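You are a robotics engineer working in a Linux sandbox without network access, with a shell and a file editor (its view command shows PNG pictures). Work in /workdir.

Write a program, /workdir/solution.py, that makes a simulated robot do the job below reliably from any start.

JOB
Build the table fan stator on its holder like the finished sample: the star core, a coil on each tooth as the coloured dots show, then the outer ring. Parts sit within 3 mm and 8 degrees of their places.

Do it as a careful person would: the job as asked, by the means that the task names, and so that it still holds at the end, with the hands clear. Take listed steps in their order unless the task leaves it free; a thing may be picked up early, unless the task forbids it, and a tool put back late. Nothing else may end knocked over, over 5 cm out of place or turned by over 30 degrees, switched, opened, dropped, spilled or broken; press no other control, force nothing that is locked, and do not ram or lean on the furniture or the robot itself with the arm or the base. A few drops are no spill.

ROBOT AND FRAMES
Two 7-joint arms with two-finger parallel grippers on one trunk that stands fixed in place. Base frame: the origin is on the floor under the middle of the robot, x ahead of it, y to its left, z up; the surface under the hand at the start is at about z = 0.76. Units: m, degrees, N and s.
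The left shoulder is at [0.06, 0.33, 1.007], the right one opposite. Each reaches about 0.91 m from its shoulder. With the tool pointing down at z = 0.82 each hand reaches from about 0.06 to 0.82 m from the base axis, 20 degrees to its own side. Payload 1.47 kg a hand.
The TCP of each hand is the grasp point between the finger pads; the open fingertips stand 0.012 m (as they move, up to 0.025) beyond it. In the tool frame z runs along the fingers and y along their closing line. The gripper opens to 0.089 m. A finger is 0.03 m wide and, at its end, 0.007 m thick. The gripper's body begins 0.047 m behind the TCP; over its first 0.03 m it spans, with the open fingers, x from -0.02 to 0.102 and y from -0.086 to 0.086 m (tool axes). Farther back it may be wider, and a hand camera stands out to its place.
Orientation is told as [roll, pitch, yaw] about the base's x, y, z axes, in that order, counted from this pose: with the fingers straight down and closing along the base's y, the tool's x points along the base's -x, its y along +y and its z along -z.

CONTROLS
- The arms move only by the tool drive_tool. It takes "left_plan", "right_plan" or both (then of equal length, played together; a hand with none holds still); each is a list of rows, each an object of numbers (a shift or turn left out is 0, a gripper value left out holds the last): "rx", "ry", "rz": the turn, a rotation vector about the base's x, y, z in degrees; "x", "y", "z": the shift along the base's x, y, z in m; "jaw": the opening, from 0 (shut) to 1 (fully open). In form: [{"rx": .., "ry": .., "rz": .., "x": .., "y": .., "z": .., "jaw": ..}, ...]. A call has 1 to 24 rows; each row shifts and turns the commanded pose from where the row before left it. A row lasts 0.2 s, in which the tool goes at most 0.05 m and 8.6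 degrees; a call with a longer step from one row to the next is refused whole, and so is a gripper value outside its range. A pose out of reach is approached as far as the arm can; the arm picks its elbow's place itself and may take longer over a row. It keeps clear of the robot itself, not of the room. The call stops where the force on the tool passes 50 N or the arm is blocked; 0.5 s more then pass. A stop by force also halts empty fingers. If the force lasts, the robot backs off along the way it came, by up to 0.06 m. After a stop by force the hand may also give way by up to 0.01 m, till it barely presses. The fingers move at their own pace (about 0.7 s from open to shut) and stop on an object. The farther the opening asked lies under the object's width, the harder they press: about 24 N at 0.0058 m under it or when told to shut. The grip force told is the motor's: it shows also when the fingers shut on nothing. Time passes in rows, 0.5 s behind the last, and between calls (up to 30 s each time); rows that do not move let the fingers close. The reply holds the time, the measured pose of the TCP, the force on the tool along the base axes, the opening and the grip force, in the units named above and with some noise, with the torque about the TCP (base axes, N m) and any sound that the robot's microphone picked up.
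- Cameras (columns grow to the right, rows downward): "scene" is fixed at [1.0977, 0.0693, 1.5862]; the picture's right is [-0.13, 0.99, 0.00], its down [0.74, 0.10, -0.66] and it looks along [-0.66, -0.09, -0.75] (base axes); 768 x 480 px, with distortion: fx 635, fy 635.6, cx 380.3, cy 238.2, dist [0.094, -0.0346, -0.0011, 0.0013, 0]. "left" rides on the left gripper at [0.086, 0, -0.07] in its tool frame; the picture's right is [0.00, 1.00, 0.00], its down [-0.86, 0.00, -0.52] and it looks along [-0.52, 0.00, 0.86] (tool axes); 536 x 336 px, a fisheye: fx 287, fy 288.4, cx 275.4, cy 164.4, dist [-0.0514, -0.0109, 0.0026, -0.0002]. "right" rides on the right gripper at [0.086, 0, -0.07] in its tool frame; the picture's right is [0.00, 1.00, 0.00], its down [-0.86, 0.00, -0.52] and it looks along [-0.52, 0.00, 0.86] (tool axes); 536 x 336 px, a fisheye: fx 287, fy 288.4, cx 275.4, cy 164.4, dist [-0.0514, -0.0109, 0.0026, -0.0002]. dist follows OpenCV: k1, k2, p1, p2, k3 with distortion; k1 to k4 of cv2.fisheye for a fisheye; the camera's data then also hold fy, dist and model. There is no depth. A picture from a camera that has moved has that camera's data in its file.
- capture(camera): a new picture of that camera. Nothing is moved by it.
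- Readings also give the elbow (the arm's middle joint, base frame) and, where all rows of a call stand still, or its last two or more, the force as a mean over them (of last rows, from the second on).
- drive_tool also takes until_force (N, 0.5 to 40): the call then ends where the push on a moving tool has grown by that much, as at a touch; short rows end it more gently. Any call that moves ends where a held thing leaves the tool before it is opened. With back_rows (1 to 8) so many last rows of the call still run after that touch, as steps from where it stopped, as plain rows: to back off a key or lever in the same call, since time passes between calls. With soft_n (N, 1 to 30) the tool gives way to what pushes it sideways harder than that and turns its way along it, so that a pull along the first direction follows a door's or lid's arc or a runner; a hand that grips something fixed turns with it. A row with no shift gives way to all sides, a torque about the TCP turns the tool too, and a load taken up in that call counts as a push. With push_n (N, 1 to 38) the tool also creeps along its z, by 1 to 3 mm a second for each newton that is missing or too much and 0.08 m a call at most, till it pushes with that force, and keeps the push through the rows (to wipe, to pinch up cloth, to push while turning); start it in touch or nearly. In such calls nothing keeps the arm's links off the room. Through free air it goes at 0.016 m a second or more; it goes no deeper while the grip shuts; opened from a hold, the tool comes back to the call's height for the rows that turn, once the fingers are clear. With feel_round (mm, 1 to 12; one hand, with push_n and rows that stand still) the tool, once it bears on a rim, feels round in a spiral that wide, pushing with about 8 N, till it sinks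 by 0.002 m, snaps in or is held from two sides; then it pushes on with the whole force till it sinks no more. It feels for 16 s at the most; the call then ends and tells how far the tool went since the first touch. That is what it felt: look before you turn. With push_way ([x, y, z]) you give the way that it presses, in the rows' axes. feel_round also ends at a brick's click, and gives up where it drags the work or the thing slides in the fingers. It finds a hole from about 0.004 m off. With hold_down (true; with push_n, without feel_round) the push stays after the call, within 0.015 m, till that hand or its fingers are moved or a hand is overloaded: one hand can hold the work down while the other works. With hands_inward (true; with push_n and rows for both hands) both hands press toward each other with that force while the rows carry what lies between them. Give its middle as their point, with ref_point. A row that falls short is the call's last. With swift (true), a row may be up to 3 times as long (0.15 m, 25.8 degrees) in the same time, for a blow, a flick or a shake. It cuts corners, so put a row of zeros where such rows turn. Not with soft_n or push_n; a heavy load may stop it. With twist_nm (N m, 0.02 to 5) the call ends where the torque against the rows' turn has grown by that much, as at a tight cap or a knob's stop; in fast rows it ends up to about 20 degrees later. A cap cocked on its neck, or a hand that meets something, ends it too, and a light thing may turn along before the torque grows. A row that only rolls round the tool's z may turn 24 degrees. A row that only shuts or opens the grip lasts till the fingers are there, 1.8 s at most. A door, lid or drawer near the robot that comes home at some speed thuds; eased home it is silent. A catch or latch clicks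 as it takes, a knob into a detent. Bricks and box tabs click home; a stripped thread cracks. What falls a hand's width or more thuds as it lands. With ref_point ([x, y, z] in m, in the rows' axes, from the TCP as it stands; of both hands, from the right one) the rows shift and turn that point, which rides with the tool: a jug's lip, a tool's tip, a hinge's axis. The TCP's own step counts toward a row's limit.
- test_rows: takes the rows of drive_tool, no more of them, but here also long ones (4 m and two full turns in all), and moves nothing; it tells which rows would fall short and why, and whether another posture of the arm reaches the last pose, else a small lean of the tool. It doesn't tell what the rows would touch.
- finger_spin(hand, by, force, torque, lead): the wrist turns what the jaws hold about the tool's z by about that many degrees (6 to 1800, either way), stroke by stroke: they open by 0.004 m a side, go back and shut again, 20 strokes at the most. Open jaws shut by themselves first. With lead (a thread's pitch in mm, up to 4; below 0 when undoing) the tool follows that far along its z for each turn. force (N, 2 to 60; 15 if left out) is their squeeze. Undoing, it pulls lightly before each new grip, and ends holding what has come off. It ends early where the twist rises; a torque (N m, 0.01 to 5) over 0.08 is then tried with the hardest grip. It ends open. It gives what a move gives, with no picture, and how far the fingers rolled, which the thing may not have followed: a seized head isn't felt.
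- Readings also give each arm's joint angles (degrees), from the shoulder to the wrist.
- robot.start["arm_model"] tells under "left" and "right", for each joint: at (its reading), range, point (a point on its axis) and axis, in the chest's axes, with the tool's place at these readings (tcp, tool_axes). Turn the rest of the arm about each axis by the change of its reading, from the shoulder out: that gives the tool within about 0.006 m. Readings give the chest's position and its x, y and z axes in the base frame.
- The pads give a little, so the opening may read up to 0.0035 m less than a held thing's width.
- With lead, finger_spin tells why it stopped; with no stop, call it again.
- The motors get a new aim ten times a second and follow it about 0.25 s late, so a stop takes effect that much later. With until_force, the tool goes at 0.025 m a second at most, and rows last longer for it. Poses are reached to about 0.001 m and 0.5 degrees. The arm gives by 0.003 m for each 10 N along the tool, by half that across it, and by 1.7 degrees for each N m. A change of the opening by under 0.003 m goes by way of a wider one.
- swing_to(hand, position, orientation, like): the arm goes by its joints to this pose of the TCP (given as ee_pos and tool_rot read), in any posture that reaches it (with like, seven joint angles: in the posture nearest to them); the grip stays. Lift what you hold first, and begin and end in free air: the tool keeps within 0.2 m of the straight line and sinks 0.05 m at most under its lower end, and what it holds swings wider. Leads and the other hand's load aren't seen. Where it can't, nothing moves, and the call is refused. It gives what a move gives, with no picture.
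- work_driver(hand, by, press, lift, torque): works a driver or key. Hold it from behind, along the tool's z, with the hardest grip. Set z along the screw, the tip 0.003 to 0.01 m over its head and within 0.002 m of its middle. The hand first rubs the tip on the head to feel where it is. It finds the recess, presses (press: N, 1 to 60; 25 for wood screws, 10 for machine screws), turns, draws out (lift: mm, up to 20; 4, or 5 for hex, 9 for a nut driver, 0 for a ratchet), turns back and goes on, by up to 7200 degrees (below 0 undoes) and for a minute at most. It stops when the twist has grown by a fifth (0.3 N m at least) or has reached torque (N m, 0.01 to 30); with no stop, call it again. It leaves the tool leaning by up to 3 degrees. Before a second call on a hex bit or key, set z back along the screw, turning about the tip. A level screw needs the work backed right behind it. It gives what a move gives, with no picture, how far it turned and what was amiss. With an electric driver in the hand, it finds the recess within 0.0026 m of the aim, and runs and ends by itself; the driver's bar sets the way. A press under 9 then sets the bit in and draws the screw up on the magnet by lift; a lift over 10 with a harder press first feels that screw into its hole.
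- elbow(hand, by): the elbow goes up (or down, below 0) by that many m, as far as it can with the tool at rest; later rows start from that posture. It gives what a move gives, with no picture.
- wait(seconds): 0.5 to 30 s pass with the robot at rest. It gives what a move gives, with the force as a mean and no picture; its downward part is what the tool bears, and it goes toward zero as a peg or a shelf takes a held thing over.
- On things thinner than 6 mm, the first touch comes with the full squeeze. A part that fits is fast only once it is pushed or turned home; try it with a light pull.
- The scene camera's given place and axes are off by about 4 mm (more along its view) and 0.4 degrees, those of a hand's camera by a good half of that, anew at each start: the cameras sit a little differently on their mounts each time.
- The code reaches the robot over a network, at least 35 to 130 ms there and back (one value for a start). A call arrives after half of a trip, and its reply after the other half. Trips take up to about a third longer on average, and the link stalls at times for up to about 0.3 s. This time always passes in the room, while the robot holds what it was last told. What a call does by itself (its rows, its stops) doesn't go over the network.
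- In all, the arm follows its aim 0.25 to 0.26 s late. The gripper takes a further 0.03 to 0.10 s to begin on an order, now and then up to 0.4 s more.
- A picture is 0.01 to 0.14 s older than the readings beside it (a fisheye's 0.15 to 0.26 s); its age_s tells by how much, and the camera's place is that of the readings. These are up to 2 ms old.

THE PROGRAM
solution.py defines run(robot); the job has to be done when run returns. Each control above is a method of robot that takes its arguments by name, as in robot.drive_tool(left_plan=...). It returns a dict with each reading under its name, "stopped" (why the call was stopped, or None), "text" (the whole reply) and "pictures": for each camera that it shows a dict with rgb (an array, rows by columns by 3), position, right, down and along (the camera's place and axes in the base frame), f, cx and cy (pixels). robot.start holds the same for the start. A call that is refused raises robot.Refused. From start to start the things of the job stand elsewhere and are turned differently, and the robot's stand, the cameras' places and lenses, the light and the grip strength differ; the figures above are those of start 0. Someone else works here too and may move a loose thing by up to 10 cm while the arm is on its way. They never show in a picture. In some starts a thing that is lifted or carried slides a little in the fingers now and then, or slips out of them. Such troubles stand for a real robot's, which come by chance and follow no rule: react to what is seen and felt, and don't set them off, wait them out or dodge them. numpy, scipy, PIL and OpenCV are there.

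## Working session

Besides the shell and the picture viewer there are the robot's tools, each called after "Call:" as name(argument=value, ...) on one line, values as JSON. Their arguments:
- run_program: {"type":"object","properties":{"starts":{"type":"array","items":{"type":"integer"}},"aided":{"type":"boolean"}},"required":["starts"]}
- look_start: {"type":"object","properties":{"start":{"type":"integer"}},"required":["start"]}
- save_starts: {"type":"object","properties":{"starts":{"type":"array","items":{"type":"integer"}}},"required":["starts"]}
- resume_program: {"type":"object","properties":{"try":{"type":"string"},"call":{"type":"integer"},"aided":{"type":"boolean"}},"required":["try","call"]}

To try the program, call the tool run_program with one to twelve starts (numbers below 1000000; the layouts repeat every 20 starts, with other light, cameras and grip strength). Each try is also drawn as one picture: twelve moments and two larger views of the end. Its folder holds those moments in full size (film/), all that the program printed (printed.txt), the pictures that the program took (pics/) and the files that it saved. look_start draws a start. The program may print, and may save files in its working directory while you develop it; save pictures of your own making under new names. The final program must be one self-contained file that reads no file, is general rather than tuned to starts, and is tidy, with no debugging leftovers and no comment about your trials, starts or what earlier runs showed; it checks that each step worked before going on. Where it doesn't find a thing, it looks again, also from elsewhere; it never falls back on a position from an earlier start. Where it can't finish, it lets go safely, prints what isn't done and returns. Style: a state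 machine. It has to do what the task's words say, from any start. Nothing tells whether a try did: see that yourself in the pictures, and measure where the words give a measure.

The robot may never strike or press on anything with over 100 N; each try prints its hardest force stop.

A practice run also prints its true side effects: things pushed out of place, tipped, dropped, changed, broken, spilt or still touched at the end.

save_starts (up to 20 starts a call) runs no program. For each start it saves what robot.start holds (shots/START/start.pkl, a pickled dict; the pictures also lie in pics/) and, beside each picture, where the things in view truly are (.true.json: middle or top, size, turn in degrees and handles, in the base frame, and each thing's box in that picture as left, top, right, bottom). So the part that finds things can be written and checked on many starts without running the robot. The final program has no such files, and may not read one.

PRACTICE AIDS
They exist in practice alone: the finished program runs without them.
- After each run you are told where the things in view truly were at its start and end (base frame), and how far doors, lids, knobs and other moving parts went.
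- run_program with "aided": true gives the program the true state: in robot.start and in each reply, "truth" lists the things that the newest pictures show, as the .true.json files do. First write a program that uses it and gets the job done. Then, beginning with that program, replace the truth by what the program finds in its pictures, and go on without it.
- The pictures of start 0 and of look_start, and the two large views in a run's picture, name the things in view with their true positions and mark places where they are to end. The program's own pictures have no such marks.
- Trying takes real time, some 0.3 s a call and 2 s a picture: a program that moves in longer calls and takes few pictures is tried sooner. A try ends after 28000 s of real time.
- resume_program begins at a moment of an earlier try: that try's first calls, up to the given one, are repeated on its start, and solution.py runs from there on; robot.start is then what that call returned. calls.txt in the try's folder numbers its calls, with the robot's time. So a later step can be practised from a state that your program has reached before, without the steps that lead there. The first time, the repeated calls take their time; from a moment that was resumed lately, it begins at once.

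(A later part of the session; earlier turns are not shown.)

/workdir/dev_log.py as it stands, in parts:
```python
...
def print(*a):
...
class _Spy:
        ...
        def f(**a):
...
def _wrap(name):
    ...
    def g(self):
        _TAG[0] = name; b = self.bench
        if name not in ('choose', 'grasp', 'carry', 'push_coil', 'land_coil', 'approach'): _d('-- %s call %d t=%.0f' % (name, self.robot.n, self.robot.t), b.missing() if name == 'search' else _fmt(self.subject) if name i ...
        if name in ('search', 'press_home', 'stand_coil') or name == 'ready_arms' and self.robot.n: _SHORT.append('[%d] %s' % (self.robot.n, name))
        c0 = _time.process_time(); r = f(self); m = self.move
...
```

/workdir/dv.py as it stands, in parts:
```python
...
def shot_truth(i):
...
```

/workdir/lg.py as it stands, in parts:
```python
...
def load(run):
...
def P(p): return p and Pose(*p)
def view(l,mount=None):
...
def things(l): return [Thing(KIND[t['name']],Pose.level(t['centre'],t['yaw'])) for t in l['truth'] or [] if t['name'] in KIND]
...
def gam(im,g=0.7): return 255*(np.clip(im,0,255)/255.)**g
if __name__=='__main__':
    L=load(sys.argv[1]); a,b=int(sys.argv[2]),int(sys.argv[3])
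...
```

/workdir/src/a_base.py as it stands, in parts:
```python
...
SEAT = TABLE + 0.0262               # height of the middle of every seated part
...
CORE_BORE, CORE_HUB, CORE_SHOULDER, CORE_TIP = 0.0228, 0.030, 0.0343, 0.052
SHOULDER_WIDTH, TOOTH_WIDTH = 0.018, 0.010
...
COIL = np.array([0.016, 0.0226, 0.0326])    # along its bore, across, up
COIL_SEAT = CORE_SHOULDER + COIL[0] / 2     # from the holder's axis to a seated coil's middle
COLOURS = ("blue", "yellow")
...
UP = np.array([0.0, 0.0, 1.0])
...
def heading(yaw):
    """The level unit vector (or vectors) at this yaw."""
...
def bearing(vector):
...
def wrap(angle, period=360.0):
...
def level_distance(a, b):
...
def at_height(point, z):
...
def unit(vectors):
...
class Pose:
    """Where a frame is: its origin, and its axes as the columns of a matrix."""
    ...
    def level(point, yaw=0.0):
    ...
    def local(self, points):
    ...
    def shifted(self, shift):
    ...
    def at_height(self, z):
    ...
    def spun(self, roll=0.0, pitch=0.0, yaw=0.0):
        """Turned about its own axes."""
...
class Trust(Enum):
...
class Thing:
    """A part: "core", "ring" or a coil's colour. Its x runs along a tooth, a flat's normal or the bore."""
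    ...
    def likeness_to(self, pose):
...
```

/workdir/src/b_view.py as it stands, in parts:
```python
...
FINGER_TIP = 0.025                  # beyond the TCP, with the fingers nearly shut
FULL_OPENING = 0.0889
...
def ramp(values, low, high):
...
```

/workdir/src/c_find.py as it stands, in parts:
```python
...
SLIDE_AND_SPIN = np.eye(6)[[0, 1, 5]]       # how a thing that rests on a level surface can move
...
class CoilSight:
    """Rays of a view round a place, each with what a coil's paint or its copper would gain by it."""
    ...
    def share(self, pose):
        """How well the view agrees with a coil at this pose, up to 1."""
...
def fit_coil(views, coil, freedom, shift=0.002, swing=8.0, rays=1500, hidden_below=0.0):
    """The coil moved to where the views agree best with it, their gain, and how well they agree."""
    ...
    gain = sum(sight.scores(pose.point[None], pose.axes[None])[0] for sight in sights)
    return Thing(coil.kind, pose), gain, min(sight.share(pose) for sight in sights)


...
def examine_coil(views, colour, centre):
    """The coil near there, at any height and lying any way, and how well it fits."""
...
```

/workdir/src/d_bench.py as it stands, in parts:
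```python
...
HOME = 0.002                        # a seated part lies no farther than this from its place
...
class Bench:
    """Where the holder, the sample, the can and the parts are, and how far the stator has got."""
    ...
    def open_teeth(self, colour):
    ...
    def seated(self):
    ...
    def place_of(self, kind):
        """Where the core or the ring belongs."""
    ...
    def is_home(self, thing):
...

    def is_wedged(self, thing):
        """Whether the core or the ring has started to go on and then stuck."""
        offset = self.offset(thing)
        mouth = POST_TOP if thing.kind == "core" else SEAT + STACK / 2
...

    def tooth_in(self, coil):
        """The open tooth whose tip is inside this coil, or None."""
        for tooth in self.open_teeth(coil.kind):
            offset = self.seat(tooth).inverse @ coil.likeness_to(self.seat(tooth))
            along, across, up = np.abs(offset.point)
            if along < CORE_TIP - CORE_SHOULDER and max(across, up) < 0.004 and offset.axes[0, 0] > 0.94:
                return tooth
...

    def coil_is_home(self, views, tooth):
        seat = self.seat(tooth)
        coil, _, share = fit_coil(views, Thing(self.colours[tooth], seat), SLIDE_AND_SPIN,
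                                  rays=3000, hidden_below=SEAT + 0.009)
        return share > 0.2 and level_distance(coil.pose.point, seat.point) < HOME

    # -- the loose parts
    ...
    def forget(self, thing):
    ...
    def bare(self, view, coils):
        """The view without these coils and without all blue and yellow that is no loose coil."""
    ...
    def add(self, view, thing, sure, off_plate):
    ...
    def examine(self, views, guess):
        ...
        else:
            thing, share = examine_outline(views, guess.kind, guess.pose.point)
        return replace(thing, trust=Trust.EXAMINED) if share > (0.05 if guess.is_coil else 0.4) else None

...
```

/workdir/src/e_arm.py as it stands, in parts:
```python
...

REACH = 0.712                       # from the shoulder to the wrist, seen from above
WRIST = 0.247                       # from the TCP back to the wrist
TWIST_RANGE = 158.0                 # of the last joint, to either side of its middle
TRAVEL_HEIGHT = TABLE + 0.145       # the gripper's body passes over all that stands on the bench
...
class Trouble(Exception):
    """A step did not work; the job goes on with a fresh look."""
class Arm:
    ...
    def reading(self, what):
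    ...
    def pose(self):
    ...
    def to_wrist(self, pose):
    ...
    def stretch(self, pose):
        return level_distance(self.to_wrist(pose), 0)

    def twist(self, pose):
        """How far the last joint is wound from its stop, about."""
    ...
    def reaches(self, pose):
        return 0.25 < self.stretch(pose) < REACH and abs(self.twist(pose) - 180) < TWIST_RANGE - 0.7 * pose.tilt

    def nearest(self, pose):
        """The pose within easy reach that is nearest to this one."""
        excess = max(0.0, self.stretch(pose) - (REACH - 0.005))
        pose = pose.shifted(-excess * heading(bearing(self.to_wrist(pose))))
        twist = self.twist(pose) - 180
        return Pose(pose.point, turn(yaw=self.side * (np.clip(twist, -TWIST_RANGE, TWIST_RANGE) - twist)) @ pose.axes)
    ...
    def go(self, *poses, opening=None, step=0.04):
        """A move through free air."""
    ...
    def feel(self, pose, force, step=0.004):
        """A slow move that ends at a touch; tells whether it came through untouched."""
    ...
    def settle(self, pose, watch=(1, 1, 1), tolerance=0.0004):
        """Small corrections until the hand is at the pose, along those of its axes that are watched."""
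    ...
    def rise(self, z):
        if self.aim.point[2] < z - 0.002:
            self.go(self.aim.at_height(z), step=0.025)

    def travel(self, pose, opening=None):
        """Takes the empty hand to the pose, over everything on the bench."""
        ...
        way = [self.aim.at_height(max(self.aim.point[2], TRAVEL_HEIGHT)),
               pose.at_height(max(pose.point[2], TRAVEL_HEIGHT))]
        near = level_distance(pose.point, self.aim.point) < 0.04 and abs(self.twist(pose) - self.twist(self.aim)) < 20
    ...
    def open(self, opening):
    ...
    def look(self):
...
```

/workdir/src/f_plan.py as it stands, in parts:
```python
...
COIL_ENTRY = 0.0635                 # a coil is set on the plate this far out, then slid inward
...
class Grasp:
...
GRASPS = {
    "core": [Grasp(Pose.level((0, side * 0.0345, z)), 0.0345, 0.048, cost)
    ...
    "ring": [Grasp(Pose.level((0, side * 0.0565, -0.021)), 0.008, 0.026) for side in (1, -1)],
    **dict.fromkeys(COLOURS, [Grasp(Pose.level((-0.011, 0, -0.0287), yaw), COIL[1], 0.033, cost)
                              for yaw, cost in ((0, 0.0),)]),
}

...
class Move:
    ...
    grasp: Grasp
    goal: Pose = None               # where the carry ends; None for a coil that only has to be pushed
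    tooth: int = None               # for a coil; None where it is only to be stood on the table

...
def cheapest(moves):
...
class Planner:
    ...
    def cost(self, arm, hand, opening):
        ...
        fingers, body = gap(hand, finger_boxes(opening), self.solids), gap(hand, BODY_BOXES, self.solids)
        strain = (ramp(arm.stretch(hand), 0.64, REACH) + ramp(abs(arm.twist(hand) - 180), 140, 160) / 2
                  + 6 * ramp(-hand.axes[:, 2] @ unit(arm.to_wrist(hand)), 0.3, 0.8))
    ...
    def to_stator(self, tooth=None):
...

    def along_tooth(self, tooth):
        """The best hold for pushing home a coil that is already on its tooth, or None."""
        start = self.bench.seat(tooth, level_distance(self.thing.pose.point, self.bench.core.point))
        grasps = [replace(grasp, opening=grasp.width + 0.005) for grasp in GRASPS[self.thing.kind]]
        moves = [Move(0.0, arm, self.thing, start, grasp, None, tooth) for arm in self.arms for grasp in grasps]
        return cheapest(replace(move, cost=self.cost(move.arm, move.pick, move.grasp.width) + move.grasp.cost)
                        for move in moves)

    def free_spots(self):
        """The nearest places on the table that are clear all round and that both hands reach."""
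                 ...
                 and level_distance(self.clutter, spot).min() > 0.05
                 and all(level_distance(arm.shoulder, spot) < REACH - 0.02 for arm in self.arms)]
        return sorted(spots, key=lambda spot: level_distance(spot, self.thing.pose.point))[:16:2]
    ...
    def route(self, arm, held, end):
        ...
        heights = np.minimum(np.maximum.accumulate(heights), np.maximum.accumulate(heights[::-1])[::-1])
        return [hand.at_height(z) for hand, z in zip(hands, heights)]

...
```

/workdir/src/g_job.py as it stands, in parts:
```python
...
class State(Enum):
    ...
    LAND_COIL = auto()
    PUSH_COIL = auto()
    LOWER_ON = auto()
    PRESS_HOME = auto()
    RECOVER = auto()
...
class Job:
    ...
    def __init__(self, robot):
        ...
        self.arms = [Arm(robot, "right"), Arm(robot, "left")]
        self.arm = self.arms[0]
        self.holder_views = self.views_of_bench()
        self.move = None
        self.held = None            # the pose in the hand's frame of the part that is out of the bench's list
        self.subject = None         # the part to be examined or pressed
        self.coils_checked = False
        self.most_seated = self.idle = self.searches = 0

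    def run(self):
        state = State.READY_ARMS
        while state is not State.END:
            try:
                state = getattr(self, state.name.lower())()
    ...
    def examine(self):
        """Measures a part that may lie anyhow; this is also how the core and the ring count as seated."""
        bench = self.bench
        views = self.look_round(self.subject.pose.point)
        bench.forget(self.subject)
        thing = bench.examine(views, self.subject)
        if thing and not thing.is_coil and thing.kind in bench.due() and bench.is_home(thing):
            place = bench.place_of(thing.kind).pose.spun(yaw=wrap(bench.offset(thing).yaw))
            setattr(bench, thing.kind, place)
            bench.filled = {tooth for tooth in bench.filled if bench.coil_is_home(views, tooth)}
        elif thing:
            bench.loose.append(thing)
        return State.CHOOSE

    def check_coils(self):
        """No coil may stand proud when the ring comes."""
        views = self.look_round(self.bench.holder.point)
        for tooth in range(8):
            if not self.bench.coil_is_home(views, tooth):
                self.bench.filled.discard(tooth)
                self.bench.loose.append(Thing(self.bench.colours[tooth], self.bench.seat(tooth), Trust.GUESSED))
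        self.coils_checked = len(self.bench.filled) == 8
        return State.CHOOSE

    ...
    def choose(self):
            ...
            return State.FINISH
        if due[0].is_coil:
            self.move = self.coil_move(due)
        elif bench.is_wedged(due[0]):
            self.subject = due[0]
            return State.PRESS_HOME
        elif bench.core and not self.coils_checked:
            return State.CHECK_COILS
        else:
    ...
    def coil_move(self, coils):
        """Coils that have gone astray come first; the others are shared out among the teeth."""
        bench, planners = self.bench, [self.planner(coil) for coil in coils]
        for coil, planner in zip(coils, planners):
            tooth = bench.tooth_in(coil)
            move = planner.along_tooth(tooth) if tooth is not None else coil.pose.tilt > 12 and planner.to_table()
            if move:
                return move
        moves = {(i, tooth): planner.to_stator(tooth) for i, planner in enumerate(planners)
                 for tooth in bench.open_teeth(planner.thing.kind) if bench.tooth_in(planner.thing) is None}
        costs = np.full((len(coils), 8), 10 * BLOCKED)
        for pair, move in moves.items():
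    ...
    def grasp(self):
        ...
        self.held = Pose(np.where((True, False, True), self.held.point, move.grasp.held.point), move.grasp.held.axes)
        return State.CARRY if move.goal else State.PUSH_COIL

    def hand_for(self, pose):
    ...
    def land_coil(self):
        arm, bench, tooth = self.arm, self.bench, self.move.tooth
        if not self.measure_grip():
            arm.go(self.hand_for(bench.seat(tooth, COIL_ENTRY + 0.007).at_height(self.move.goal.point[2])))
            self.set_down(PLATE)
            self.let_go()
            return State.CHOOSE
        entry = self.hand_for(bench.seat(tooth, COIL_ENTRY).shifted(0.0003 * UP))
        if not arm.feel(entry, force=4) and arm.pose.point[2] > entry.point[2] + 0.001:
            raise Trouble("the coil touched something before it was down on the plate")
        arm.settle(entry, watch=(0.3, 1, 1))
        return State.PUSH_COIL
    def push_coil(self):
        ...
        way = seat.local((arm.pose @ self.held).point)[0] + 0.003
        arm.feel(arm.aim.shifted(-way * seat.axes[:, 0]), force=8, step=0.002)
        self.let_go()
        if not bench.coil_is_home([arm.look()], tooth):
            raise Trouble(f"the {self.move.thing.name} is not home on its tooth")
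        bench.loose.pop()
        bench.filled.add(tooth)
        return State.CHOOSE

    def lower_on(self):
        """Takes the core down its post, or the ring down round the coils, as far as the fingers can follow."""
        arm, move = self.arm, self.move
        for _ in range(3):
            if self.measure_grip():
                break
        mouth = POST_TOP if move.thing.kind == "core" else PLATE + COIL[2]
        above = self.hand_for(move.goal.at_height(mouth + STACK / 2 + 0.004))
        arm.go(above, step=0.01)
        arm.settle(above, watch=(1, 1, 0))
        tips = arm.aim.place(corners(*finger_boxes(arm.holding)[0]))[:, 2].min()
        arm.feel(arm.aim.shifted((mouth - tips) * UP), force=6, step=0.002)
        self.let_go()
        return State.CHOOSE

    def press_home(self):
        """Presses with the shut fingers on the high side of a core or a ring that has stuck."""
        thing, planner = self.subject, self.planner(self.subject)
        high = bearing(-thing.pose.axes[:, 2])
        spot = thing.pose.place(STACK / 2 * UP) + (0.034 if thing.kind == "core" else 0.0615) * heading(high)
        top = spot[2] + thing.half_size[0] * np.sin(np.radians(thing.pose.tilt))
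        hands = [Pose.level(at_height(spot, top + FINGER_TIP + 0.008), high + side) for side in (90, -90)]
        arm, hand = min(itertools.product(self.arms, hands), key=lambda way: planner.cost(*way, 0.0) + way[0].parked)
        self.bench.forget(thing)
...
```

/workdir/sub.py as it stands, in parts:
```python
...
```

```bash
cd /workdir && cat > t13.py <<'E'
from lg import *
s=pickle.load(open('shots/0/start.pkl','rb')); print(s['arm_model']['left']['range'])
R=[]
for run in sorted(glob.glob('runs/013*')):
    for l in load(os.path.basename(run)):
        h=P(l['hand'])
        if h.tilt<3: R.append((l['twist'],l['joints'][6]-(l['twist']-180),l['joints'][2],l['joints'][4],l['arm']=='left',h.point[2]))
R=np.array(R); print(np.percentile(R[:,1],[0,5,25,50,75,95,100]))
print(np.corrcoef(R[:,1],R[:,2])[0,1],np.polyfit(R[:,2],R[:,1],1))
for r in R[np.argsort(R[:,0])][:25]: print(r.round(2))
for i in range(20):
    T=shot_truth(i); H=np.array([t for t in T if 'sample' in t['name']][0]['centre'])-[0.034,0.325,0]; print(i,H[:2].round(3),end='; ')
E
python3 t13.py
```

```text
[[-175.0, 175.0], [-116.0, 118.0], [-175.0, 175.0], [-3.0, 181.0], [-175.0, 175.0], [-95.0, 178.0], [-175.0, 175.0]]
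[-24.4789 -12.4351  -3.2864   0.1478   4.5145  11.0955  37.6218]
0.6534537414457694 [0.2104 0.067 ]
[22.28  2.02  5.3  -3.2   0.    0.86]
[ 22.58  -6.48 -18.2   10.5    0.     0.88]
[ 23.09  -6.39 -17.9    9.9    0.     0.87]
[ 23.24  -6.74 -17.    10.6    0.     0.84]
[23.55  2.35  6.7  -3.7   0.    0.87]
[24.81  1.69 -4.3  -1.7   0.    1.04]
[ 24.87  11.93 -18.7  -11.2    1.     1.04]
[24.89  0.31 -5.   -0.4   1.    1.04]
[ 24.92   8.48 -32.5   -9.5    0.     1.04]
[24.92  0.78 -3.3  -0.8   1.    1.04]
[25.01  1.19 -3.2  -1.3   0.    1.04]
[25.02  1.48 -6.7  -1.4   0.    1.04]
[25.06 -0.36  1.4   0.2   0.    1.04]
[25.15 -0.95 23.2   1.2   1.    1.04]
[25.16  1.44 20.1  -2.    0.    1.04]
[25.35 -0.45 13.1   0.3   1.    1.04]
[ 33.3    7.8   35.2  -10.7    1.     0.84]
[35.8   6.1  35.   -8.4   1.    0.87]
[ 37.42  -4.02 -10.8    7.1    1.     0.88]
[ 37.66  12.04  29.5  -21.4    1.     0.86]
[ 38.52  -4.92 -11.9    8.3    1.     0.84]
[ 38.66  12.54  31.   -20.9    1.     0.86]
[ 38.8   -4.2  -10.9    6.8    1.     0.87]
[39.2   2.1  21.1  -2.7   0.    0.91]
[39.79  3.91 20.2  -5.5   0.    0.9 ]
0 [ 0.581 -0.003]; 1 [0.59 0.  ]; 2 [0.59 0.05]; 3 [ 0.59 -0.05]; 4 [0.44 0.05]; 5 [ 0.59 -0.05]; 6 [0.59 0.1 ]; 7 [ 0.49 -0.05]; 8 [ 0.54 -0.1 ]; 9 [0.44 0.1 ]; 10 [ 0.59 -0.05]; 11 [ 0.49 -0.05]; 12 [0.545 0.107]; 13 [0.44 0.  ]; 14 [ 0.64 -0.1 ]; 15 [0.59 0.1 ]; 16 [0.59 0.05]; 17 [0.49 0.05]; 18 [ 0.589 -0.056]; 19 [ 0.44 -0.05]; 
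```

```bash
cd /workdir && cat > t14.py <<'E'
from dv import *
s=pickle.load(open('shots/0/start.pkl','rb')); m=s['arm_model']['left']
for a,p,x in zip(m['at'],m['point'],m['axis']): print(a,np.array(p)+s['chest position'],np.array(x))
print(np.array(m['tcp'])+s['chest position'])
P=np.array(m['point']); A=np.array(m['axis'])
# distance J2 point -> J6 point as J4 varies
best=0
for d in np.arange(-130,10,0.5):
    w=Rotation.from_rotvec(A[3]*np.radians(d)).apply(P[5]-P[3])+P[3]
    r=np.linalg.norm(w-P[1])
    if r>best: best,bd=r,d+m['at'][3]
print(best,bd)
E
python3 t14.py; grep -h "stretched" runs/01[23]*/dev.txt 2>/dev/null| cut -c1-220 | sort | uniq | head -5
```

```text
39.06 [0.0601 0.33   1.0069] [ 0.  0. -1.]
-15.51 [0.0601 0.33   1.0069] [0.6302 0.7764 0.    ]
-14.51 [-0.0007  0.3794  1.2892] [ 0.2077 -0.1686 -0.9636]
124.23 [0.0456 0.3587 1.3028] [ 0.4226  0.9038 -0.067 ]
-4.07 [0.3606 0.2086 1.2635] [-0.8462  0.42    0.3279]
70.86 [0.3606 0.2086 1.2635] [0.4445 0.8958 0.    ]
-153.58 [0.4286 0.1748 1.1665] [0.0001 0.     1.    ]
[0.4286 0.1748 1.0167]
0.6487814423262003 22.730000000000004
      [400 drive_tool 611.2s approach] None ['right hand out of reach, approached as far as the arm can: row 6 (row 6: the arm is stretched; short by 0.02 m and 0.0 degrees)'] [0.3, 0.1, 0.5]
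      [401 drive_tool 612.0s recover] None ['right hand out of reach, approached as far as the arm can: row 1 (row 1: the arm is stretched; short by 0.014 m and 0.0 degrees)'] [0.1, 0.2, -0.1]
      [402 drive_tool 612.8s recover] None ['right hand out of reach, approached as far as the arm can: row 1 (row 1: the arm is stretched; short by 0.013 m and 0.0 degrees)'] [-0.6, 0.5, -0.4]
      [403 drive_tool 613.6s recover] None ['right hand out of reach, approached as far as the arm can: row 1 (row 1: the arm is stretched; short by 0.013 m and 0.0 degrees)'] [0.3, 0.5, -0.1]
      [404 drive_tool 614.6s recover] None ['right hand out of reach, approached as far as the arm can: row 1 (row 1: the arm is stretched; short by 0.013 m and 0.0 degrees)'] [-0.8, -0.6, 0.7]
```

```bash
cd /workdir && cat >> lg.py <<'E'
def bench_of(l):
    b=Bench(); b.holder=P(l['holder']); b.core=P(l['core']); b.filled=set(l['filled']); b.sample=l['sample']; b.can=l['can']; b.colours=l['colours']
    b.loose=[Thing(k,P(p),Trust[t]) for k,p,t in l['loose']]
    return b
def groups(L,tag):
    G=[l for l in L if l['tag']==tag]
    return [G[i:i+4] for i in range(0,len(G)-3,4)]
E
python3 - <<'E'
s=open('/workdir/lg.py').read()
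a=s.index("if __name__"); b=s.index("def bench_of")
open('/workdir/lg.py','w').write(s[:a]+s[b:]+s[a:b])
E
cat > t15.py <<'E'
from lg import *
for run in sys.argv[1:]:
    L=load(run)
    for g in groups(L,'examine')[:7]:
        l=g[-1]; k,p,_=l['subject']
        if k not in COLOURS: continue
        b=bench_of(l); V=[view(x) for x in g]; known=[t for t in b.loose if t.trust is not Trust.GUESSED]
        V=[b.bare(v,known) for v in V]
        c,sh=examine_coil(V,k,P(p).point)
        if c is None: print(run,l['call'],None); continue
        T=min([t for t in things(l) if t.kind==k],key=lambda t:np.linalg.norm(t.pose.point-c.pose.point))
        print(run,l['call'],k,'err %.1f'%(1000*np.linalg.norm(T.pose.point-c.pose.point)),'r %.0f'%(1000*level_distance(c.pose.point,b.holder.point)),np.round([CoilSight(v,k,c.pose.point,0.024,1500).share(c.pose) for v in V],2))
    for l in L:
        if l['tag']=='approach':
            b=bench_of(l)
            for t in b.loose:
                if t.trust is Trust.EXAMINED and t.is_coil and level_distance(t.pose.point,l['hand'][0])<0.04:
                    v=view(l); f=lambda p:CoilSight(v,t.kind,p.point,0.024,1500).share(p)
                    print('   again',l['call'],t.kind,'r %.0f'%(1000*level_distance(t.pose.point,b.holder.point)),'%.2f'%f(t.pose),'shifted 8mm',np.round([f(t.pose.shifted(0.008*heading(a))) for a in (0,90,180,270)],2))
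E
python3 t15.py 013_start6 013_start7 013_start8 013_start9
```

```text
013_start6 244 yellow err 0.5 r 72 [0.47 0.33 0.8  0.64]
013_start6 303 blue err 1.0 r 60 [0.49 0.62 0.42 0.19]
013_start6 338 yellow err 0.4 r 253 [0.55 0.45 0.45 0.33]
013_start6 373 yellow err 0.7 r 68 [0.48 0.55 0.65 0.62]
   again 248 yellow r 72 0.57 shifted 8mm [-0.27 -0.28 -0.07  0.07]
   again 251 yellow r 72 0.48 shifted 8mm [-0.32 -0.32 -0.16 -0.1 ]
   again 343 yellow r 253 0.58 shifted 8mm [-0.07 -0.03 -0.16 -0.04]
   again 346 yellow r 253 0.62 shifted 8mm [ 0.03 -0.08 -0.01 -0.11]
   again 378 yellow r 68 0.76 shifted 8mm [-0.15  0.07  0.08 -0.15]
   again 381 yellow r 68 0.68 shifted 8mm [-0.17 -0.12 -0.09 -0.18]
013_start7 107 blue err 0.5 r 64 [0.5  0.25 0.62 0.71]
013_start7 277 blue err 16.2 r 89 [-0.02 -0.33  0.07 -0.23]
013_start7 331 yellow err 0.5 r 295 [0.35 0.52 0.47 0.67]
013_start7 362 yellow err 0.6 r 247 [0.32 0.51 0.52 0.65]
013_start7 409 blue err 0.8 r 44 [0.39 0.54 0.55 0.25]
   again 111 blue r 64 0.50 shifted 8mm [-0.05 -0.17 -0.04 -0.1 ]
   again 114 blue r 64 0.31 shifted 8mm [-0.22 -0.04 -0.22 -0.14]
   again 335 yellow r 295 0.48 shifted 8mm [-0.4  -0.44 -0.39 -0.44]
   again 338 yellow r 295 0.32 shifted 8mm [-0.46 -0.52 -0.46 -0.53]
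   again 365 yellow r 247 0.69 shifted 8mm [-0.23 -0.25 -0.23 -0.22]
   again 368 yellow r 247 0.70 shifted 8mm [-0.19 -0.25 -0.23 -0.22]
   again 414 blue r 44 0.42 shifted 8mm [ 0.22  0.18 -0.29  0.2 ]
   again 417 blue r 44 0.22 shifted 8mm [-0.03  0.03 -0.2   0.01]
013_start8 220 blue err 401.1 r 444 [ 0.37 -0.98 -1.   -0.96]
013_start8 277 yellow err 1.0 r 162 [0.51 0.43 0.39 0.27]
013_start8 328 blue err 0.5 r 45 [0.36 0.52 0.56 0.28]
013_start8 340 blue err 0.7 r 45 [0.55 0.56 0.41 0.04]
013_start8 360 blue err 0.6 r 45 [0.48 0.01 0.56 0.58]
013_start8 377 blue err 0.4 r 45 [0.58 0.57 0.42 0.04]
   again 283 yellow r 162 0.60 shifted 8mm [-0.12 -0.05 -0.08 -0.05]
   again 286 yellow r 162 0.60 shifted 8mm [ 0.03 -0.1   0.04 -0.15]
   again 401 blue r 45 0.37 shifted 8mm [ 0.31  0.09 -0.31  0.12]
   again 404 blue r 45 0.16 shifted 8mm [-0.11 -0.04 -0.3  -0.06]
   again 418 blue r 45 0.24 shifted 8mm [-0.15  0.05 -0.16 -0.31]
   again 422 blue r 45 -0.02 shifted 8mm [-0.33 -0.23 -0.31 -0.31]
   again 439 blue r 45 0.29 shifted 8mm [-0.09  0.08 -0.15 -0.25]
   again 442 blue r 45 -0.04 shifted 8mm [-0.3  -0.19 -0.38 -0.37]
   again 459 blue r 45 0.25 shifted 8mm [-0.1   0.09 -0.16 -0.29]
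   again 462 blue r 45 -0.04 shifted 8mm [-0.29 -0.2  -0.37 -0.37]
   again 479 blue r 45 0.28 shifted 8mm [-0.1   0.09 -0.17 -0.29]
   again 482 blue r 45 0.04 shifted 8mm [-0.28 -0.21 -0.29 -0.3 ]
   again 499 blue r 45 0.25 shifted 8mm [-0.1   0.06 -0.16 -0.29]
   again 502 blue r 45 -0.05 shifted 8mm [-0.34 -0.19 -0.34 -0.35]
   again 520 blue r 45 0.27 shifted 8mm [-0.1   0.08 -0.17 -0.27]
   again 523 blue r 45 -0.06 shifted 8mm [-0.32 -0.24 -0.38 -0.34]
   again 540 blue r 45 0.22 shifted 8mm [-0.13  0.11 -0.2  -0.34]
   again 543 blue r 45 -0.04 shifted 8mm [-0.3  -0.23 -0.37 -0.34]
   again 560 blue r 45 0.23 shifted 8mm [-0.11  0.08 -0.21 -0.34]
   again 563 blue r 45 0.02 shifted 8mm [-0.27 -0.17 -0.33 -0.32]
013_start9 285 blue err 0.5 r 44 [0.35 0.64 0.51 0.62]
   again 290 blue r 44 0.41 shifted 8mm [ 0.15 -0.28  0.12  0.29]
   again 293 blue r 44 0.22 shifted 8mm [ 0.   -0.28 -0.01 -0.  ]
```

```bash
cd /workdir && cp -r src src_013 && cat > ed.py <<'E'
from sub import sub
sub('src/c_find.py',("min(sight.share(pose) for sight in sights)","np.mean([sight.share(pose) for sight in sights])"))
sub('src/d_bench.py',
("""    def coil_is_home(self, views, tooth):
        seat = self.seat(tooth)
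        coil, _, share = fit_coil(views, Thing(self.colours[tooth], seat), SLIDE_AND_SPIN,
                                  rays=3000, hidden_below=SEAT + 0.009)
        return share > 0.2 and level_distance(coil.pose.point, seat.point) < HOME
""","""    def coil_on(self, views, tooth):
        \"\"\"The coil as the views show it on this tooth; only a guess where they do not show it there.\"\"\"
        due = Thing(self.colours[tooth], self.seat(tooth), Trust.GUESSED)
        coil, _, share = fit_coil(views, due, SLIDE_AND_SPIN, rays=3000, hidden_below=SEAT + 0.009)
        return replace(coil, trust=Trust.EXAMINED) if share > 0.25 else due

    def take_in(self, thing):
        \"\"\"Counts a part as seated if it was measured to be home, else as loose.\"\"\"
        measured = thing.trust is Trust.EXAMINED and thing.kind in self.due()
        tooth = self.tooth_in(thing) if measured and thing.is_coil else None
        if tooth is not None and self.seat(tooth).local(thing.pose.point)[0] < HOME:
            self.filled.add(tooth)
        elif measured and not thing.is_coil and self.is_home(thing):
            setattr(self, thing.kind, self.place_of(thing.kind).pose.spun(yaw=wrap(self.offset(thing).yaw)))
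        else:
            self.loose.append(thing)
"""),
("""        for tooth in self.open_teeth(coil.kind):
            offset = self.seat(tooth).inverse @ coil.likeness_to(self.seat(tooth))
            along, across, up = np.abs(offset.point)
            if along < CORE_TIP - CORE_SHOULDER and""","""        for tooth in self.open_teeth(coil.kind):
            offset = self.seat(tooth).inverse @ coil.likeness_to(self.seat(tooth))
            along, across, up = np.abs(offset.point)
            if along < CORE_TIP - CORE_SHOULDER - 0.002 and"""),
("share > (0.05 if guess.is_coil else 0.4)","share > (0.2 if guess.is_coil else 0.4)"),
)
sub('src/e_arm.py',
("""REACH = 0.712                       # from the shoulder to the wrist, seen from above
WRIST = 0.247                       # from the TCP back to the wrist
TWIST_RANGE = 158.0 ""","""REACH = 0.642                       # from the shoulder to the wrist's bend
WRIST, WRIST_CRANK = 0.247, 0.075   # from the TCP back to the wrist, and from there across to its bend
TWIST_RANGE = 163.0 """),
("""        return level_distance(self.to_wrist(pose), 0)
""","""        wrist = self.to_wrist(pose)
        return np.hypot(level_distance(wrist, 0) - WRIST_CRANK, wrist[2])
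"""),
("return 0.25 < self.stretch(pose) < REACH and","return 0.2 < self.stretch(pose) < REACH - 0.003 and"),
("""        \"\"\"The pose within easy reach that is nearest to this one.\"\"\"
        excess = max(0.0, self.stretch(pose) - (REACH - 0.005))
        pose = pose.shifted(-excess * heading(bearing(self.to_wrist(pose))))
""","""        \"\"\"The nearest pose at this height that is within reach.\"\"\"
        wrist = self.to_wrist(pose)
        excess = level_distance(wrist, 0) - WRIST_CRANK - np.sqrt(REACH ** 2 - wrist[2] ** 2)
        pose = pose.shifted(-max(excess, 0.0) * heading(bearing(wrist)))
"""),
("""        if self.aim.point[2] < z - 0.002:
            self.go(self.aim.at_height(z), step=0.025)
""","""        \"\"\"Straight up, and drawn in only where the reach ends.\"\"\"
        low = self.aim.point[2]
        if low < z - 0.002:
            heights = np.linspace(low, z, int((z - low) / 0.025) + 2)[1:]
            self.go(*(self.nearest(self.aim.at_height(height)) for height in heights))
"""),
("""               pose.at_height(max(pose.point[2], TRAVEL_HEIGHT))]""","""               self.nearest(pose.at_height(max(pose.point[2], TRAVEL_HEIGHT)))]"""),
)
sub('src/f_plan.py',
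("""    **dict.fromkeys(COLOURS, [Grasp(Pose.level((-0.011, 0, -0.0287), yaw), COIL[1], 0.033, cost)
                              for yaw, cost in ((0, 0.0),)]),
""","""    **dict.fromkeys(COLOURS, [Grasp(Pose.level((x, 0, -0.0287), yaw), COIL[1], 0.033, cost)
                              for x, yaw, cost in ((-0.011, 0, 0.0), (0.011, 180, 1.0))]),
"""),
("    goal: Pose = None               # where the carry ends; None for a coil that only has to be pushed\n    tooth: int = None               #","    goal: Pose                      # where the carry ends\n    tooth: int                      #"),
("ramp(arm.stretch(hand), 0.64, REACH) + ramp(abs(arm.twist(hand) - 180), 140, 160) / 2","ramp(arm.stretch(hand), 0.57, REACH) + ramp(abs(arm.twist(hand) - 180), 140, TWIST_RANGE)"),
("""    def along_tooth(self, tooth):
        \"\"\"The best hold for pushing home a coil that is already on its tooth, or None.\"\"\"
        start = self.bench.seat(tooth, level_distance(self.thing.pose.point, self.bench.core.point))
        grasps = [replace(grasp, opening=grasp.width + 0.005) for grasp in GRASPS[self.thing.kind]]
        moves = [Move(0.0, arm, self.thing, start, grasp, None, tooth) for arm in self.arms for grasp in grasps]
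        return cheapest(replace(move, cost=self.cost(move.arm, move.pick, move.grasp.width) + move.grasp.cost)
                        for move in moves)

""","""    def easiest(self, hands, opening):
        \"\"\"The arm and that one of these poses which speak least against them.\"\"\"
        return min(itertools.product(self.arms, hands), key=lambda way: self.cost(*way, opening) + way[0].parked)

"""),
("all(level_distance(arm.shoulder, spot) < REACH - 0.02 for arm in self.arms)","all(arm.stretch(Pose.level(spot)) < REACH - 0.02 for arm in self.arms)"),
("        return [hand.at_height(z) for hand, z in zip(hands, heights)]","        return [arm.nearest(hand.at_height(z)) for hand, z in zip(hands, heights)]"),
)
sub('src/g_job.py',
("    PUSH_COIL = auto()\n","    PUSH_COIL = auto()\n    NUDGE_COIL = auto()\n"),
("# the part to be examined or pressed","# the part to be examined, nudged or pressed"),
("""        \"\"\"Measures a part that may lie anyhow; this is also how the core and the ring count as seated.\"\"\"
        bench = self.bench
        views = self.look_round(self.subject.pose.point)
        bench.forget(self.subject)
        thing = bench.examine(views, self.subject)
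        if thing and not thing.is_coil and thing.kind in bench.due() and bench.is_home(thing):
            place = bench.place_of(thing.kind).pose.spun(yaw=wrap(bench.offset(thing).yaw))
            setattr(bench, thing.kind, place)
            bench.filled = {tooth for tooth in bench.filled if bench.coil_is_home(views, tooth)}
        elif thing:
            bench.loose.append(thing)
        return State.CHOOSE
""","""        \"\"\"Measures a part that may lie anyhow; this is also how the core and the ring count as seated.\"\"\"
        bench = self.bench
        views = self.look_round(self.subject.pose.point)
        bench.forget(self.subject)
        thing = bench.examine(views, self.subject)
        if thing:
            bench.take_in(thing)
        if bench.ring:
            bench.filled = {tooth for tooth in range(8) if bench.coil_on(views, tooth).trust is Trust.EXAMINED}
        return State.CHOOSE
"""),
("""        views = self.look_round(self.bench.holder.point)
        for tooth in range(8):
            if not self.bench.coil_is_home(views, tooth):
                self.bench.filled.discard(tooth)
                self.bench.loose.append(Thing(self.bench.colours[tooth], self.bench.seat(tooth), Trust.GUESSED))
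        self.coils_checked = len(self.bench.filled) == 8
""","""        views = self.look_round(self.bench.holder.point)
        for tooth in range(8):
            self.bench.filled.discard(tooth)
            self.bench.take_in(self.bench.coil_on(views, tooth))
        self.coils_checked = True
"""),
("""        if due[0].is_coil:
            self.move = self.coil_move(due)
        elif bench.is_wedged(due[0]):
            self.subject = due[0]
            return State.PRESS_HOME
        elif bench.core and not self.coils_checked:
""","""        self.subject = next(filter(bench.is_half_on, due), None)
        if self.subject:
            return State.NUDGE_COIL if self.subject.is_coil else State.PRESS_HOME
        if due[0].is_coil:
            self.move = self.coil_move(due)
        elif bench.core and not self.coils_checked:
"""),
("""        \"\"\"Coils that have gone astray come first; the others are shared out among the teeth.\"\"\"
        bench, planners = self.bench, [self.planner(coil) for coil in coils]
        for coil, planner in zip(coils, planners):
            tooth = bench.tooth_in(coil)
            move = planner.along_tooth(tooth) if tooth is not None else coil.pose.tilt > 12 and planner.to_table()
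            if move:
                return move
        moves = {(i, tooth): planner.to_stator(tooth) for i, planner in enumerate(planners)
                 for tooth in bench.open_teeth(planner.thing.kind) if bench.tooth_in(planner.thing) is None}
""","""        \"\"\"Coils that have fallen over come first; the others are shared out among the teeth.\"\"\"
        planners = [self.planner(coil) for coil in coils]
        righting = cheapest(planner.to_table() for planner in planners if planner.thing.pose.tilt > 12)
        if righting:
            return righting
        moves = {(i, tooth): planner.to_stator(tooth) for i, planner in enumerate(planners)
                 for tooth in self.bench.open_teeth(planner.thing.kind)}
"""),
("        return State.CARRY if move.goal else State.PUSH_COIL\n","        return State.CARRY\n"),
("""        arm = self.arm
        if self.held:
            self.bench.loose.append(Thing(self.move.thing.kind, arm.pose @ self.held, Trust.GUESSED))
            self.held = None
        if arm.reading("width") > 0.003 and arm.reading("gripper_force") > 2:
            arm.open(min(arm.reading("width") + (0.006 if self.move.thing.is_coil else 0.011), FULL_OPENING))
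        arm.rise(arm.aim.point[2] + 0.05)
""","""        arm = self.arm
        if self.held:
            pose = arm.pose @ self.held
            if not arm.holding:     # a part that slipped out lies some way back
                back = self.move.start.point - pose.point
                pose = pose.shifted(unit(back) * min(np.linalg.norm(back), 0.05))
            self.bench.loose.append(Thing(self.move.thing.kind, pose, Trust.GUESSED))
            self.held = None
        if arm.reading("width") > 0.003 and arm.reading("gripper_force") > 2:
            arm.open(min(arm.reading("width") + (0.0045 if self.move.thing.is_coil else 0.011), FULL_OPENING))
        arm.rise(min(arm.aim.point[2] + 0.05, TRAVEL_HEIGHT))
"""),
("""        if not arm.feel(entry, force=4) and arm.pose.point[2] > entry.point[2] + 0.001:
            raise Trouble("the coil touched something before it was down on the plate")
""","""        if not any(arm.feel(entry, force=4, step=step) or arm.pose.point[2] < entry.point[2] + 0.001
                   for step in (0.004, 0.001)):
            raise Trouble("the coil touched something before it was down on the plate")
"""),
("""        arm.feel(arm.aim.shifted(-way * seat.axes[:, 0]), force=8, step=0.002)
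        self.let_go()
        if not bench.coil_is_home([arm.look()], tooth):
            raise Trouble(f"the {self.move.thing.name} is not home on its tooth")
        bench.loose.pop()
        bench.filled.add(tooth)
        return State.CHOOSE
""","""        arm.feel(arm.aim.shifted(-way * seat.axes[:, 0]), force=8, step=0.002)
        arm.go(arm.pose.shifted(0.0006 * seat.axes[:, 0]))
        self.let_go()
        self.coils_checked = False
        return self.check_tooth(tooth, bench.loose[-1])

    def nudge_coil(self):
        \"\"\"Pushes home a coil that is already on its tooth, with a finger on either side of the tooth.\"\"\"
        coil, tooth = self.subject, self.bench.tooth_in(self.subject)
        seat, opening = self.bench.seat(tooth), TOOTH_WIDTH + 0.004
        proud = seat.local(coil.pose.point)[0]
        point = seat.place((proud + COIL[0] / 2 + 0.020, 0, FINGER_TIP - 0.005))
        arm, hand = self.planner(coil).easiest([Pose.level(point, seat.yaw + yaw) for yaw in (0, 180)], opening)
        self.use(arm).travel(arm.nearest(hand.shifted(0.03 * UP)), opening)
        if arm.feel(hand, force=4):
            arm.settle(hand, watch=(0.3, 1, 0.3))
            arm.feel(arm.aim.shifted(-(proud + 0.012) * seat.axes[:, 0]), force=4, step=0.0015)
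            arm.go(arm.pose.shifted(0.003 * seat.axes[:, 0]))
        arm.rise(hand.point[2] + 0.045)
        return self.check_tooth(tooth, coil)

    def check_tooth(self, tooth, coil):
        \"\"\"Looks whether the coil is home now; one that is not seen there has to be examined.\"\"\"
        bench = self.bench
        seen = bench.coil_on([self.arm.look()], tooth)
        bench.forget(coil)
        bench.take_in(seen)
        if tooth not in bench.filled:
            bench.loose[-1] = replace(coil, trust=Trust.GUESSED)
        return State.CHOOSE
"""),
("""        thing, planner = self.subject, self.planner(self.subject)
""","""        thing = self.subject
"""),
("min(itertools.product(self.arms, hands), key=lambda way: planner.cost(*way, 0.0) + way[0].parked)","self.planner(thing).easiest(hands, 0.0)"),
)
sub('src/d_bench.py',
("""    def is_wedged(self, thing):
        \"\"\"Whether the core or the ring has started to go on and then stuck.\"\"\"
        offset""","""    def is_half_on(self, thing):
        \"\"\"Whether a part has started to go on and then stuck.\"\"\"
        if thing.is_coil:
            return self.tooth_in(thing) is not None
        offset"""))
E
python3 ed.py && sed -i 's/nudge_coil_x//' dev_log.py && sed -i "s/if name in ('examine', 'press_home') else/if name in ('examine', 'press_home', 'nudge_coil') else/; s/if name in ('search', 'press_home', 'stand_coil')/if name in ('search', 'press_home', 'stand_coil', 'nudge_coil')/" dev_log.py && python3 t11.py
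```

```text
 0 lc:0.5/10/54 lb4:0.6/10/54 ly1:0.6/16/54 rb6:0.7/13/54 ry3:0.8/15/54 lb2:1.2/14/54 lb0:1.6/5/54 lyR:1.1/4/15(relay) ry5:0.7/7/54 ly:3.2/6/15(relay) ry7:0.9/18/54 rr:1.8/17/57 FINISH 5s
 1 lc:0.6/11/54 lb4:0.2/4/54 lb2:0.5/9/54 rb6:0.8/9/54 ry3:0.7/15/54 ry7:1.0/16/54 ly1:2.1/14/54 lb0:2.0/15/54 ry:1.1/8/15(relay) ry5:0.5/10/54 rr:1.4/11/57 FINISH 4s
 2 lc:0.6/11/54 lb4:0.2/4/54 lb2:0.5/8/54 ly1:0.6/14/54 lb6:0.6/13/54 ry7:1.7/4/54 ry3:1.5/23/54 lb0:2.6/21/54 ry:0.9/11/15(relay) ry5:0.7/12/54 rr:1.5/12/57 FINISH 4s
 3 lc:0.7/9/54 lb2:0.6/10/54 lb4:0.8/15/54 ly1:1.0/13/54 rb6:1.1/16/54 ry3:0.9/15/54 ry5:1.2/17/54 rb0R:2.0/13/54 ry7R:2.1/17/54 rr:1.4/11/57 FINISH 3s
 4 lc:0.5/10/54 ly5:0.4/6/54 ly1:0.6/11/54 lb4:0.3/6/54 lb2:0.6/10/54 rb6:0.7/7/54 ry7:0.7/13/54 rb0:0.9/16/54 ryR:0.5/8/15(relay) ry3:0.9/17/54 rr:1.4/11/57 FINISH 4s
 5 lc:0.5/11/54 lb4:0.7/12/54 lb2:0.8/14/54 rb6:0.8/8/54 ry3:0.6/11/54 ry7:1.1/17/54 rb0:3.5/21/54 ry1R:4.2/26/105 ry:0.6/11/27(relay) ry5:0.4/7/54 rr:1.4/10/57 FINISH 4s
 6 lc:0.5/9/54 ly5:0.2/5/54 ly3:0.3/6/54 lb4:0.5/8/54 lb2:0.8/15/54 lb6:0.9/16/54 ly1:1.1/20/54 lb0:2.1/10/54 ry7R:6.2/28/54 rr:1.4/10/57 FINISH 4s
 7 lc:0.6/10/54 ly3:0.3/6/54 lb2:0.4/7/54 lb0:0.7/11/54 lb4:0.6/12/54 ry5:0.8/10/54 ly1:1.3/18/54 lb6:1.1/24/54 ry:0.9/9/15(relay) ry7:1.0/18/54 rr:1.4/10/57 FINISH 5s
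 8 rc:0.5/10/54 ry5:0.2/4/54 lb2:0.8/9/54 rb6:0.7/7/54 ry3:1.3/21/54 rb4:1.3/18/54 ry7:1.3/20/54 rb0:1.9/16/54 ryR:6.6/19/33(relay) ly1:1.6/17/54 rr:1.7/11/57 FINISH 4s
 9 lc:0.5/10/54 ly5:0.3/5/54 lb6:0.5/18/54 lb2:0.6/11/54 ly1:0.9/20/54 lb4:1.1/19/54 rb0:1.2/14/54 ry7:0.9/17/54 ry3:1.3/21/54 rr:1.5/12/57 FINISH 4s
10 lc:0.6/11/54 ry7:0.8/11/54 ry5:0.9/14/54 rb6:1.1/20/54 lb2:1.2/17/54 lb4:0.9/17/54 ly1:1.2/15/54 rb0:2.2/12/54 ry:0.8/14/33(relay) ry3:0.8/13/54 rr:1.4/11/57 FINISH 5s
11 lc:0.4/8/54 ly5:0.4/11/54 ly3:0.4/9/54 lb0:0.6/9/54 lb2:0.6/8/54 ly1:0.6/10/54 rb6:0.8/11/54 rb4:1.0/16/54 ry7:1.0/18/54 rr:1.5/12/57 FINISH 4s
12 lc:0.6/10/54 ly3:0.5/8/54 lb4:0.2/4/54 lb6:0.7/12/54 ly1:0.8/14/54 lb2:1.0/17/54 ry7:1.6/17/54 lb0R:2.5/21/54 lyR:1.3/7/33(relay) ry5:1.1/13/54 rr:1.5/11/57 FINISH 4s
13 rc:0.6/11/54 ry5:0.2/5/54 rb4:0.2/6/54 rb2:0.3/5/54 rb6:0.3/6/54 ly1:0.6/5/54 ly3:0.7/13/54 rb0:1.2/12/54 ry7:1.3/19/54 rr:1.6/13/57 FINISH 3s
14 rc:1.2/9/54 ry3:0.4/8/54 rb6:0.6/9/54 ry7:0.8/8/54 ry5:0.8/15/54 rb4:1.0/14/54 lb2:1.9/16/54 ry1R:2.7/9/54 rb0:2.7/15/54 rr:1.5/12/57 FINISH 3s
15 lc:0.5/10/54 ly3:0.3/6/54 lb6:0.3/7/54 lb4:0.7/12/54 lb2:0.8/14/54 ly5:0.9/13/54 lb0R:2.0/17/54 ly7R:2.1/14/54 ly1:2.5/10/54 lr:1.5/12/57 FINISH 3s
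16 lc:0.6/11/54 ly3:0.4/6/54 lb6:0.5/9/54 lb2:0.7/10/54 ly1:0.8/16/54 lb4:1.0/16/54 ry5:1.4/17/54 lb0:2.6/21/54 ryR:0.8/10/15(relay) ry7:1.5/18/54 rr:1.5/12/57 FINISH 4s
17 lc:0.6/10/54 ly5:0.4/6/54 ly1:0.5/19/54 lb6:0.7/15/54 lb4:0.7/13/54 lb2:1.0/16/54 rb0:1.1/15/54 ry7:1.1/18/54 ry3:10.7/21/54 rr:1.4/11/57 FINISH 5s
18 lc:0.5/10/54 lb4:0.2/4/54 rb6:0.7/9/54 ry7:0.5/11/54 ry5:0.8/13/54 ry3:0.9/15/54 lb2:1.0/11/54 rb0:2.3/17/54 ry1R:3.8/20/54 rr:1.4/10/57 FINISH 4s
19 rc:0.5/9/54 ry5:0.4/8/54 rb6:0.5/8/54 ry3:0.6/11/54 rb2:0.6/10/54 lb0:1.0/12/54 ry7:1.4/14/54 rb4:1.3/18/54 ry1R:2.2/25/54 rr:1.4/11/57 FINISH 4s
```

```bash
cd /workdir && cat > ed.py <<'E'
from sub import sub
sub('src/d_bench.py',
("""        return replace(coil, trust=Trust.EXAMINED) if share > 0.25 else due
""","""        there = share > 0.25 and level_distance(coil.pose.point, due.pose.point) < 0.004
        return replace(coil, trust=Trust.EXAMINED) if there else due
"""))
sub('src/g_job.py',
("""        arm, bench, tooth = self.arm, self.bench, self.move.tooth
        seat = bench.seat(tooth)
        way = seat.local((arm.pose @ self.held).point)[0] + 0.003
        arm.feel(arm.aim.shifted(-way * seat.axes[:, 0]), force=8, step=0.002)
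        arm.go(arm.pose.shifted(0.0006 * seat.axes[:, 0]))
        self.let_go()
        self.coils_checked = False
        return self.check_tooth(tooth, bench.loose[-1])
""","""        \"\"\"Slides the coil onto its tooth; where it butts against the tip, it tries a little to either side.\"\"\"
        arm, tooth = self.arm, self.move.tooth
        seat, entry = self.bench.seat(tooth), arm.aim
        outward, across, _ = seat.axes.T
        for side in (0.0, 0.0012, -0.0012, 0.0024, -0.0024):
            if side:
                arm.go(entry.shifted(side * across - 0.0004 * UP), step=0.003)
            arm.feel(arm.aim.shifted(-(COIL_ENTRY - COIL_SEAT + 0.003) * outward), force=8, step=0.002)
            if seat.local((arm.pose @ self.held).point)[0] < 0.010:
                break
        arm.go(arm.aim.shifted((arm.pose.point - arm.aim.point) @ outward * outward + 0.0006 * outward))
        self.let_go()
        self.coils_checked = False
        return self.check_tooth(tooth, self.bench.loose[-1])
"""),
("""        \"\"\"Looks whether the coil is home now; one that is not seen there has to be examined.\"\"\"
        bench = self.bench
        seen = bench.coil_on([self.arm.look()], tooth)
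        bench.forget(coil)
        bench.take_in(seen)
        if tooth not in bench.filled:
            bench.loose[-1] = replace(coil, trust=Trust.GUESSED)
        return State.CHOOSE
""","""        \"\"\"Looks whether the coil is home now; one that is not seen there has to be examined.\"\"\"
        self.bench.forget(coil)
        self.bench.take_in(self.bench.coil_on([self.arm.look()], tooth))
        return State.CHOOSE
"""))
E
python3 ed.py; cat > t16.py <<'E'
from dv import *
for i in range(20):
    T=shot_truth(i); H=np.array([t for t in T if 'sample' in t['name']][0]['centre'])-[0.034,0.325,0]
    c=[t for t in T if 'can' in t['name']][0]; body=H+(0.156,-0.266,0)
    near=min([t for t in T if 'coil' in t['name']],key=lambda t:level_distance(t['centre'],body))
    print(i,'can yaw',c['yaw'],'handle',((np.array(c['handles'][0])-body)[:2]*1000).round(),'mid',((np.array(c['centre'])-body)[:2]*1000).round(),'coil',((np.array(near['centre'])-body)[:2]*1000).round(),near['yaw'])
E
python3 t16.py
```

```text
0 can yaw 110.0 handle [-13.  65.] mid [ 18. -21.] coil [-96.  82.] -7.0Traceback (most recent call last):
  File "/workdir/t16.py", line 4, in <module>
    c=[t for t in T if 'can' in t['name']][0]; body=H+(0.156,-0.266,0)
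      ~~~~~~~~~~~~~~~~~~~~~~~~~~~~~~~~~~~~^^^
IndexError: list index out of range
```

Call:
look_start(start=17)

```text
time_s: 0.0
left_ee_pos: [0.4168, 0.3003, 1.0124]
left_tool_rot: [0.0, 0.0, 0.0]
left_wrist_force: [0.0, 0.6, -0.1]
left_torque: [0.03, -0.02, -0.04]
left_width: 0.0885
left_gripper_force: 0.1
left_joint angles: [55.1, -32.4, -41.0, 131.2, -21.3, 75.4, -155.5]
left_elbow: [0.0176, 0.4511, 1.2755]
right_ee_pos: [0.381, -0.0903, 1.1105]
right_tool_rot: [0.0, 0.0, 0.0]
right_wrist_force: [0.4, -0.1, 0.2]
right_torque: [0.02, 0.0, 0.04]
right_width: 0.0886
right_gripper_force: 0.1
right_joint angles: [47.1, -14.7, -8.7, 108.5, -2.2, 86.0, -141.2]
right_elbow: [0.0457, -0.3517, 1.3046]
chest position: [-0.0001, 0.0, 1.0069]
chest axes: [[1.0, 0.0, 0.0], [0.0, 1.0, 0.0], [0.0, 0.0, 1.0]]
pictures: runs/014_start17/pics/000_scene.png, runs/014_start17/pics/000_right.png, runs/014_start17/pics/000_left.png
```

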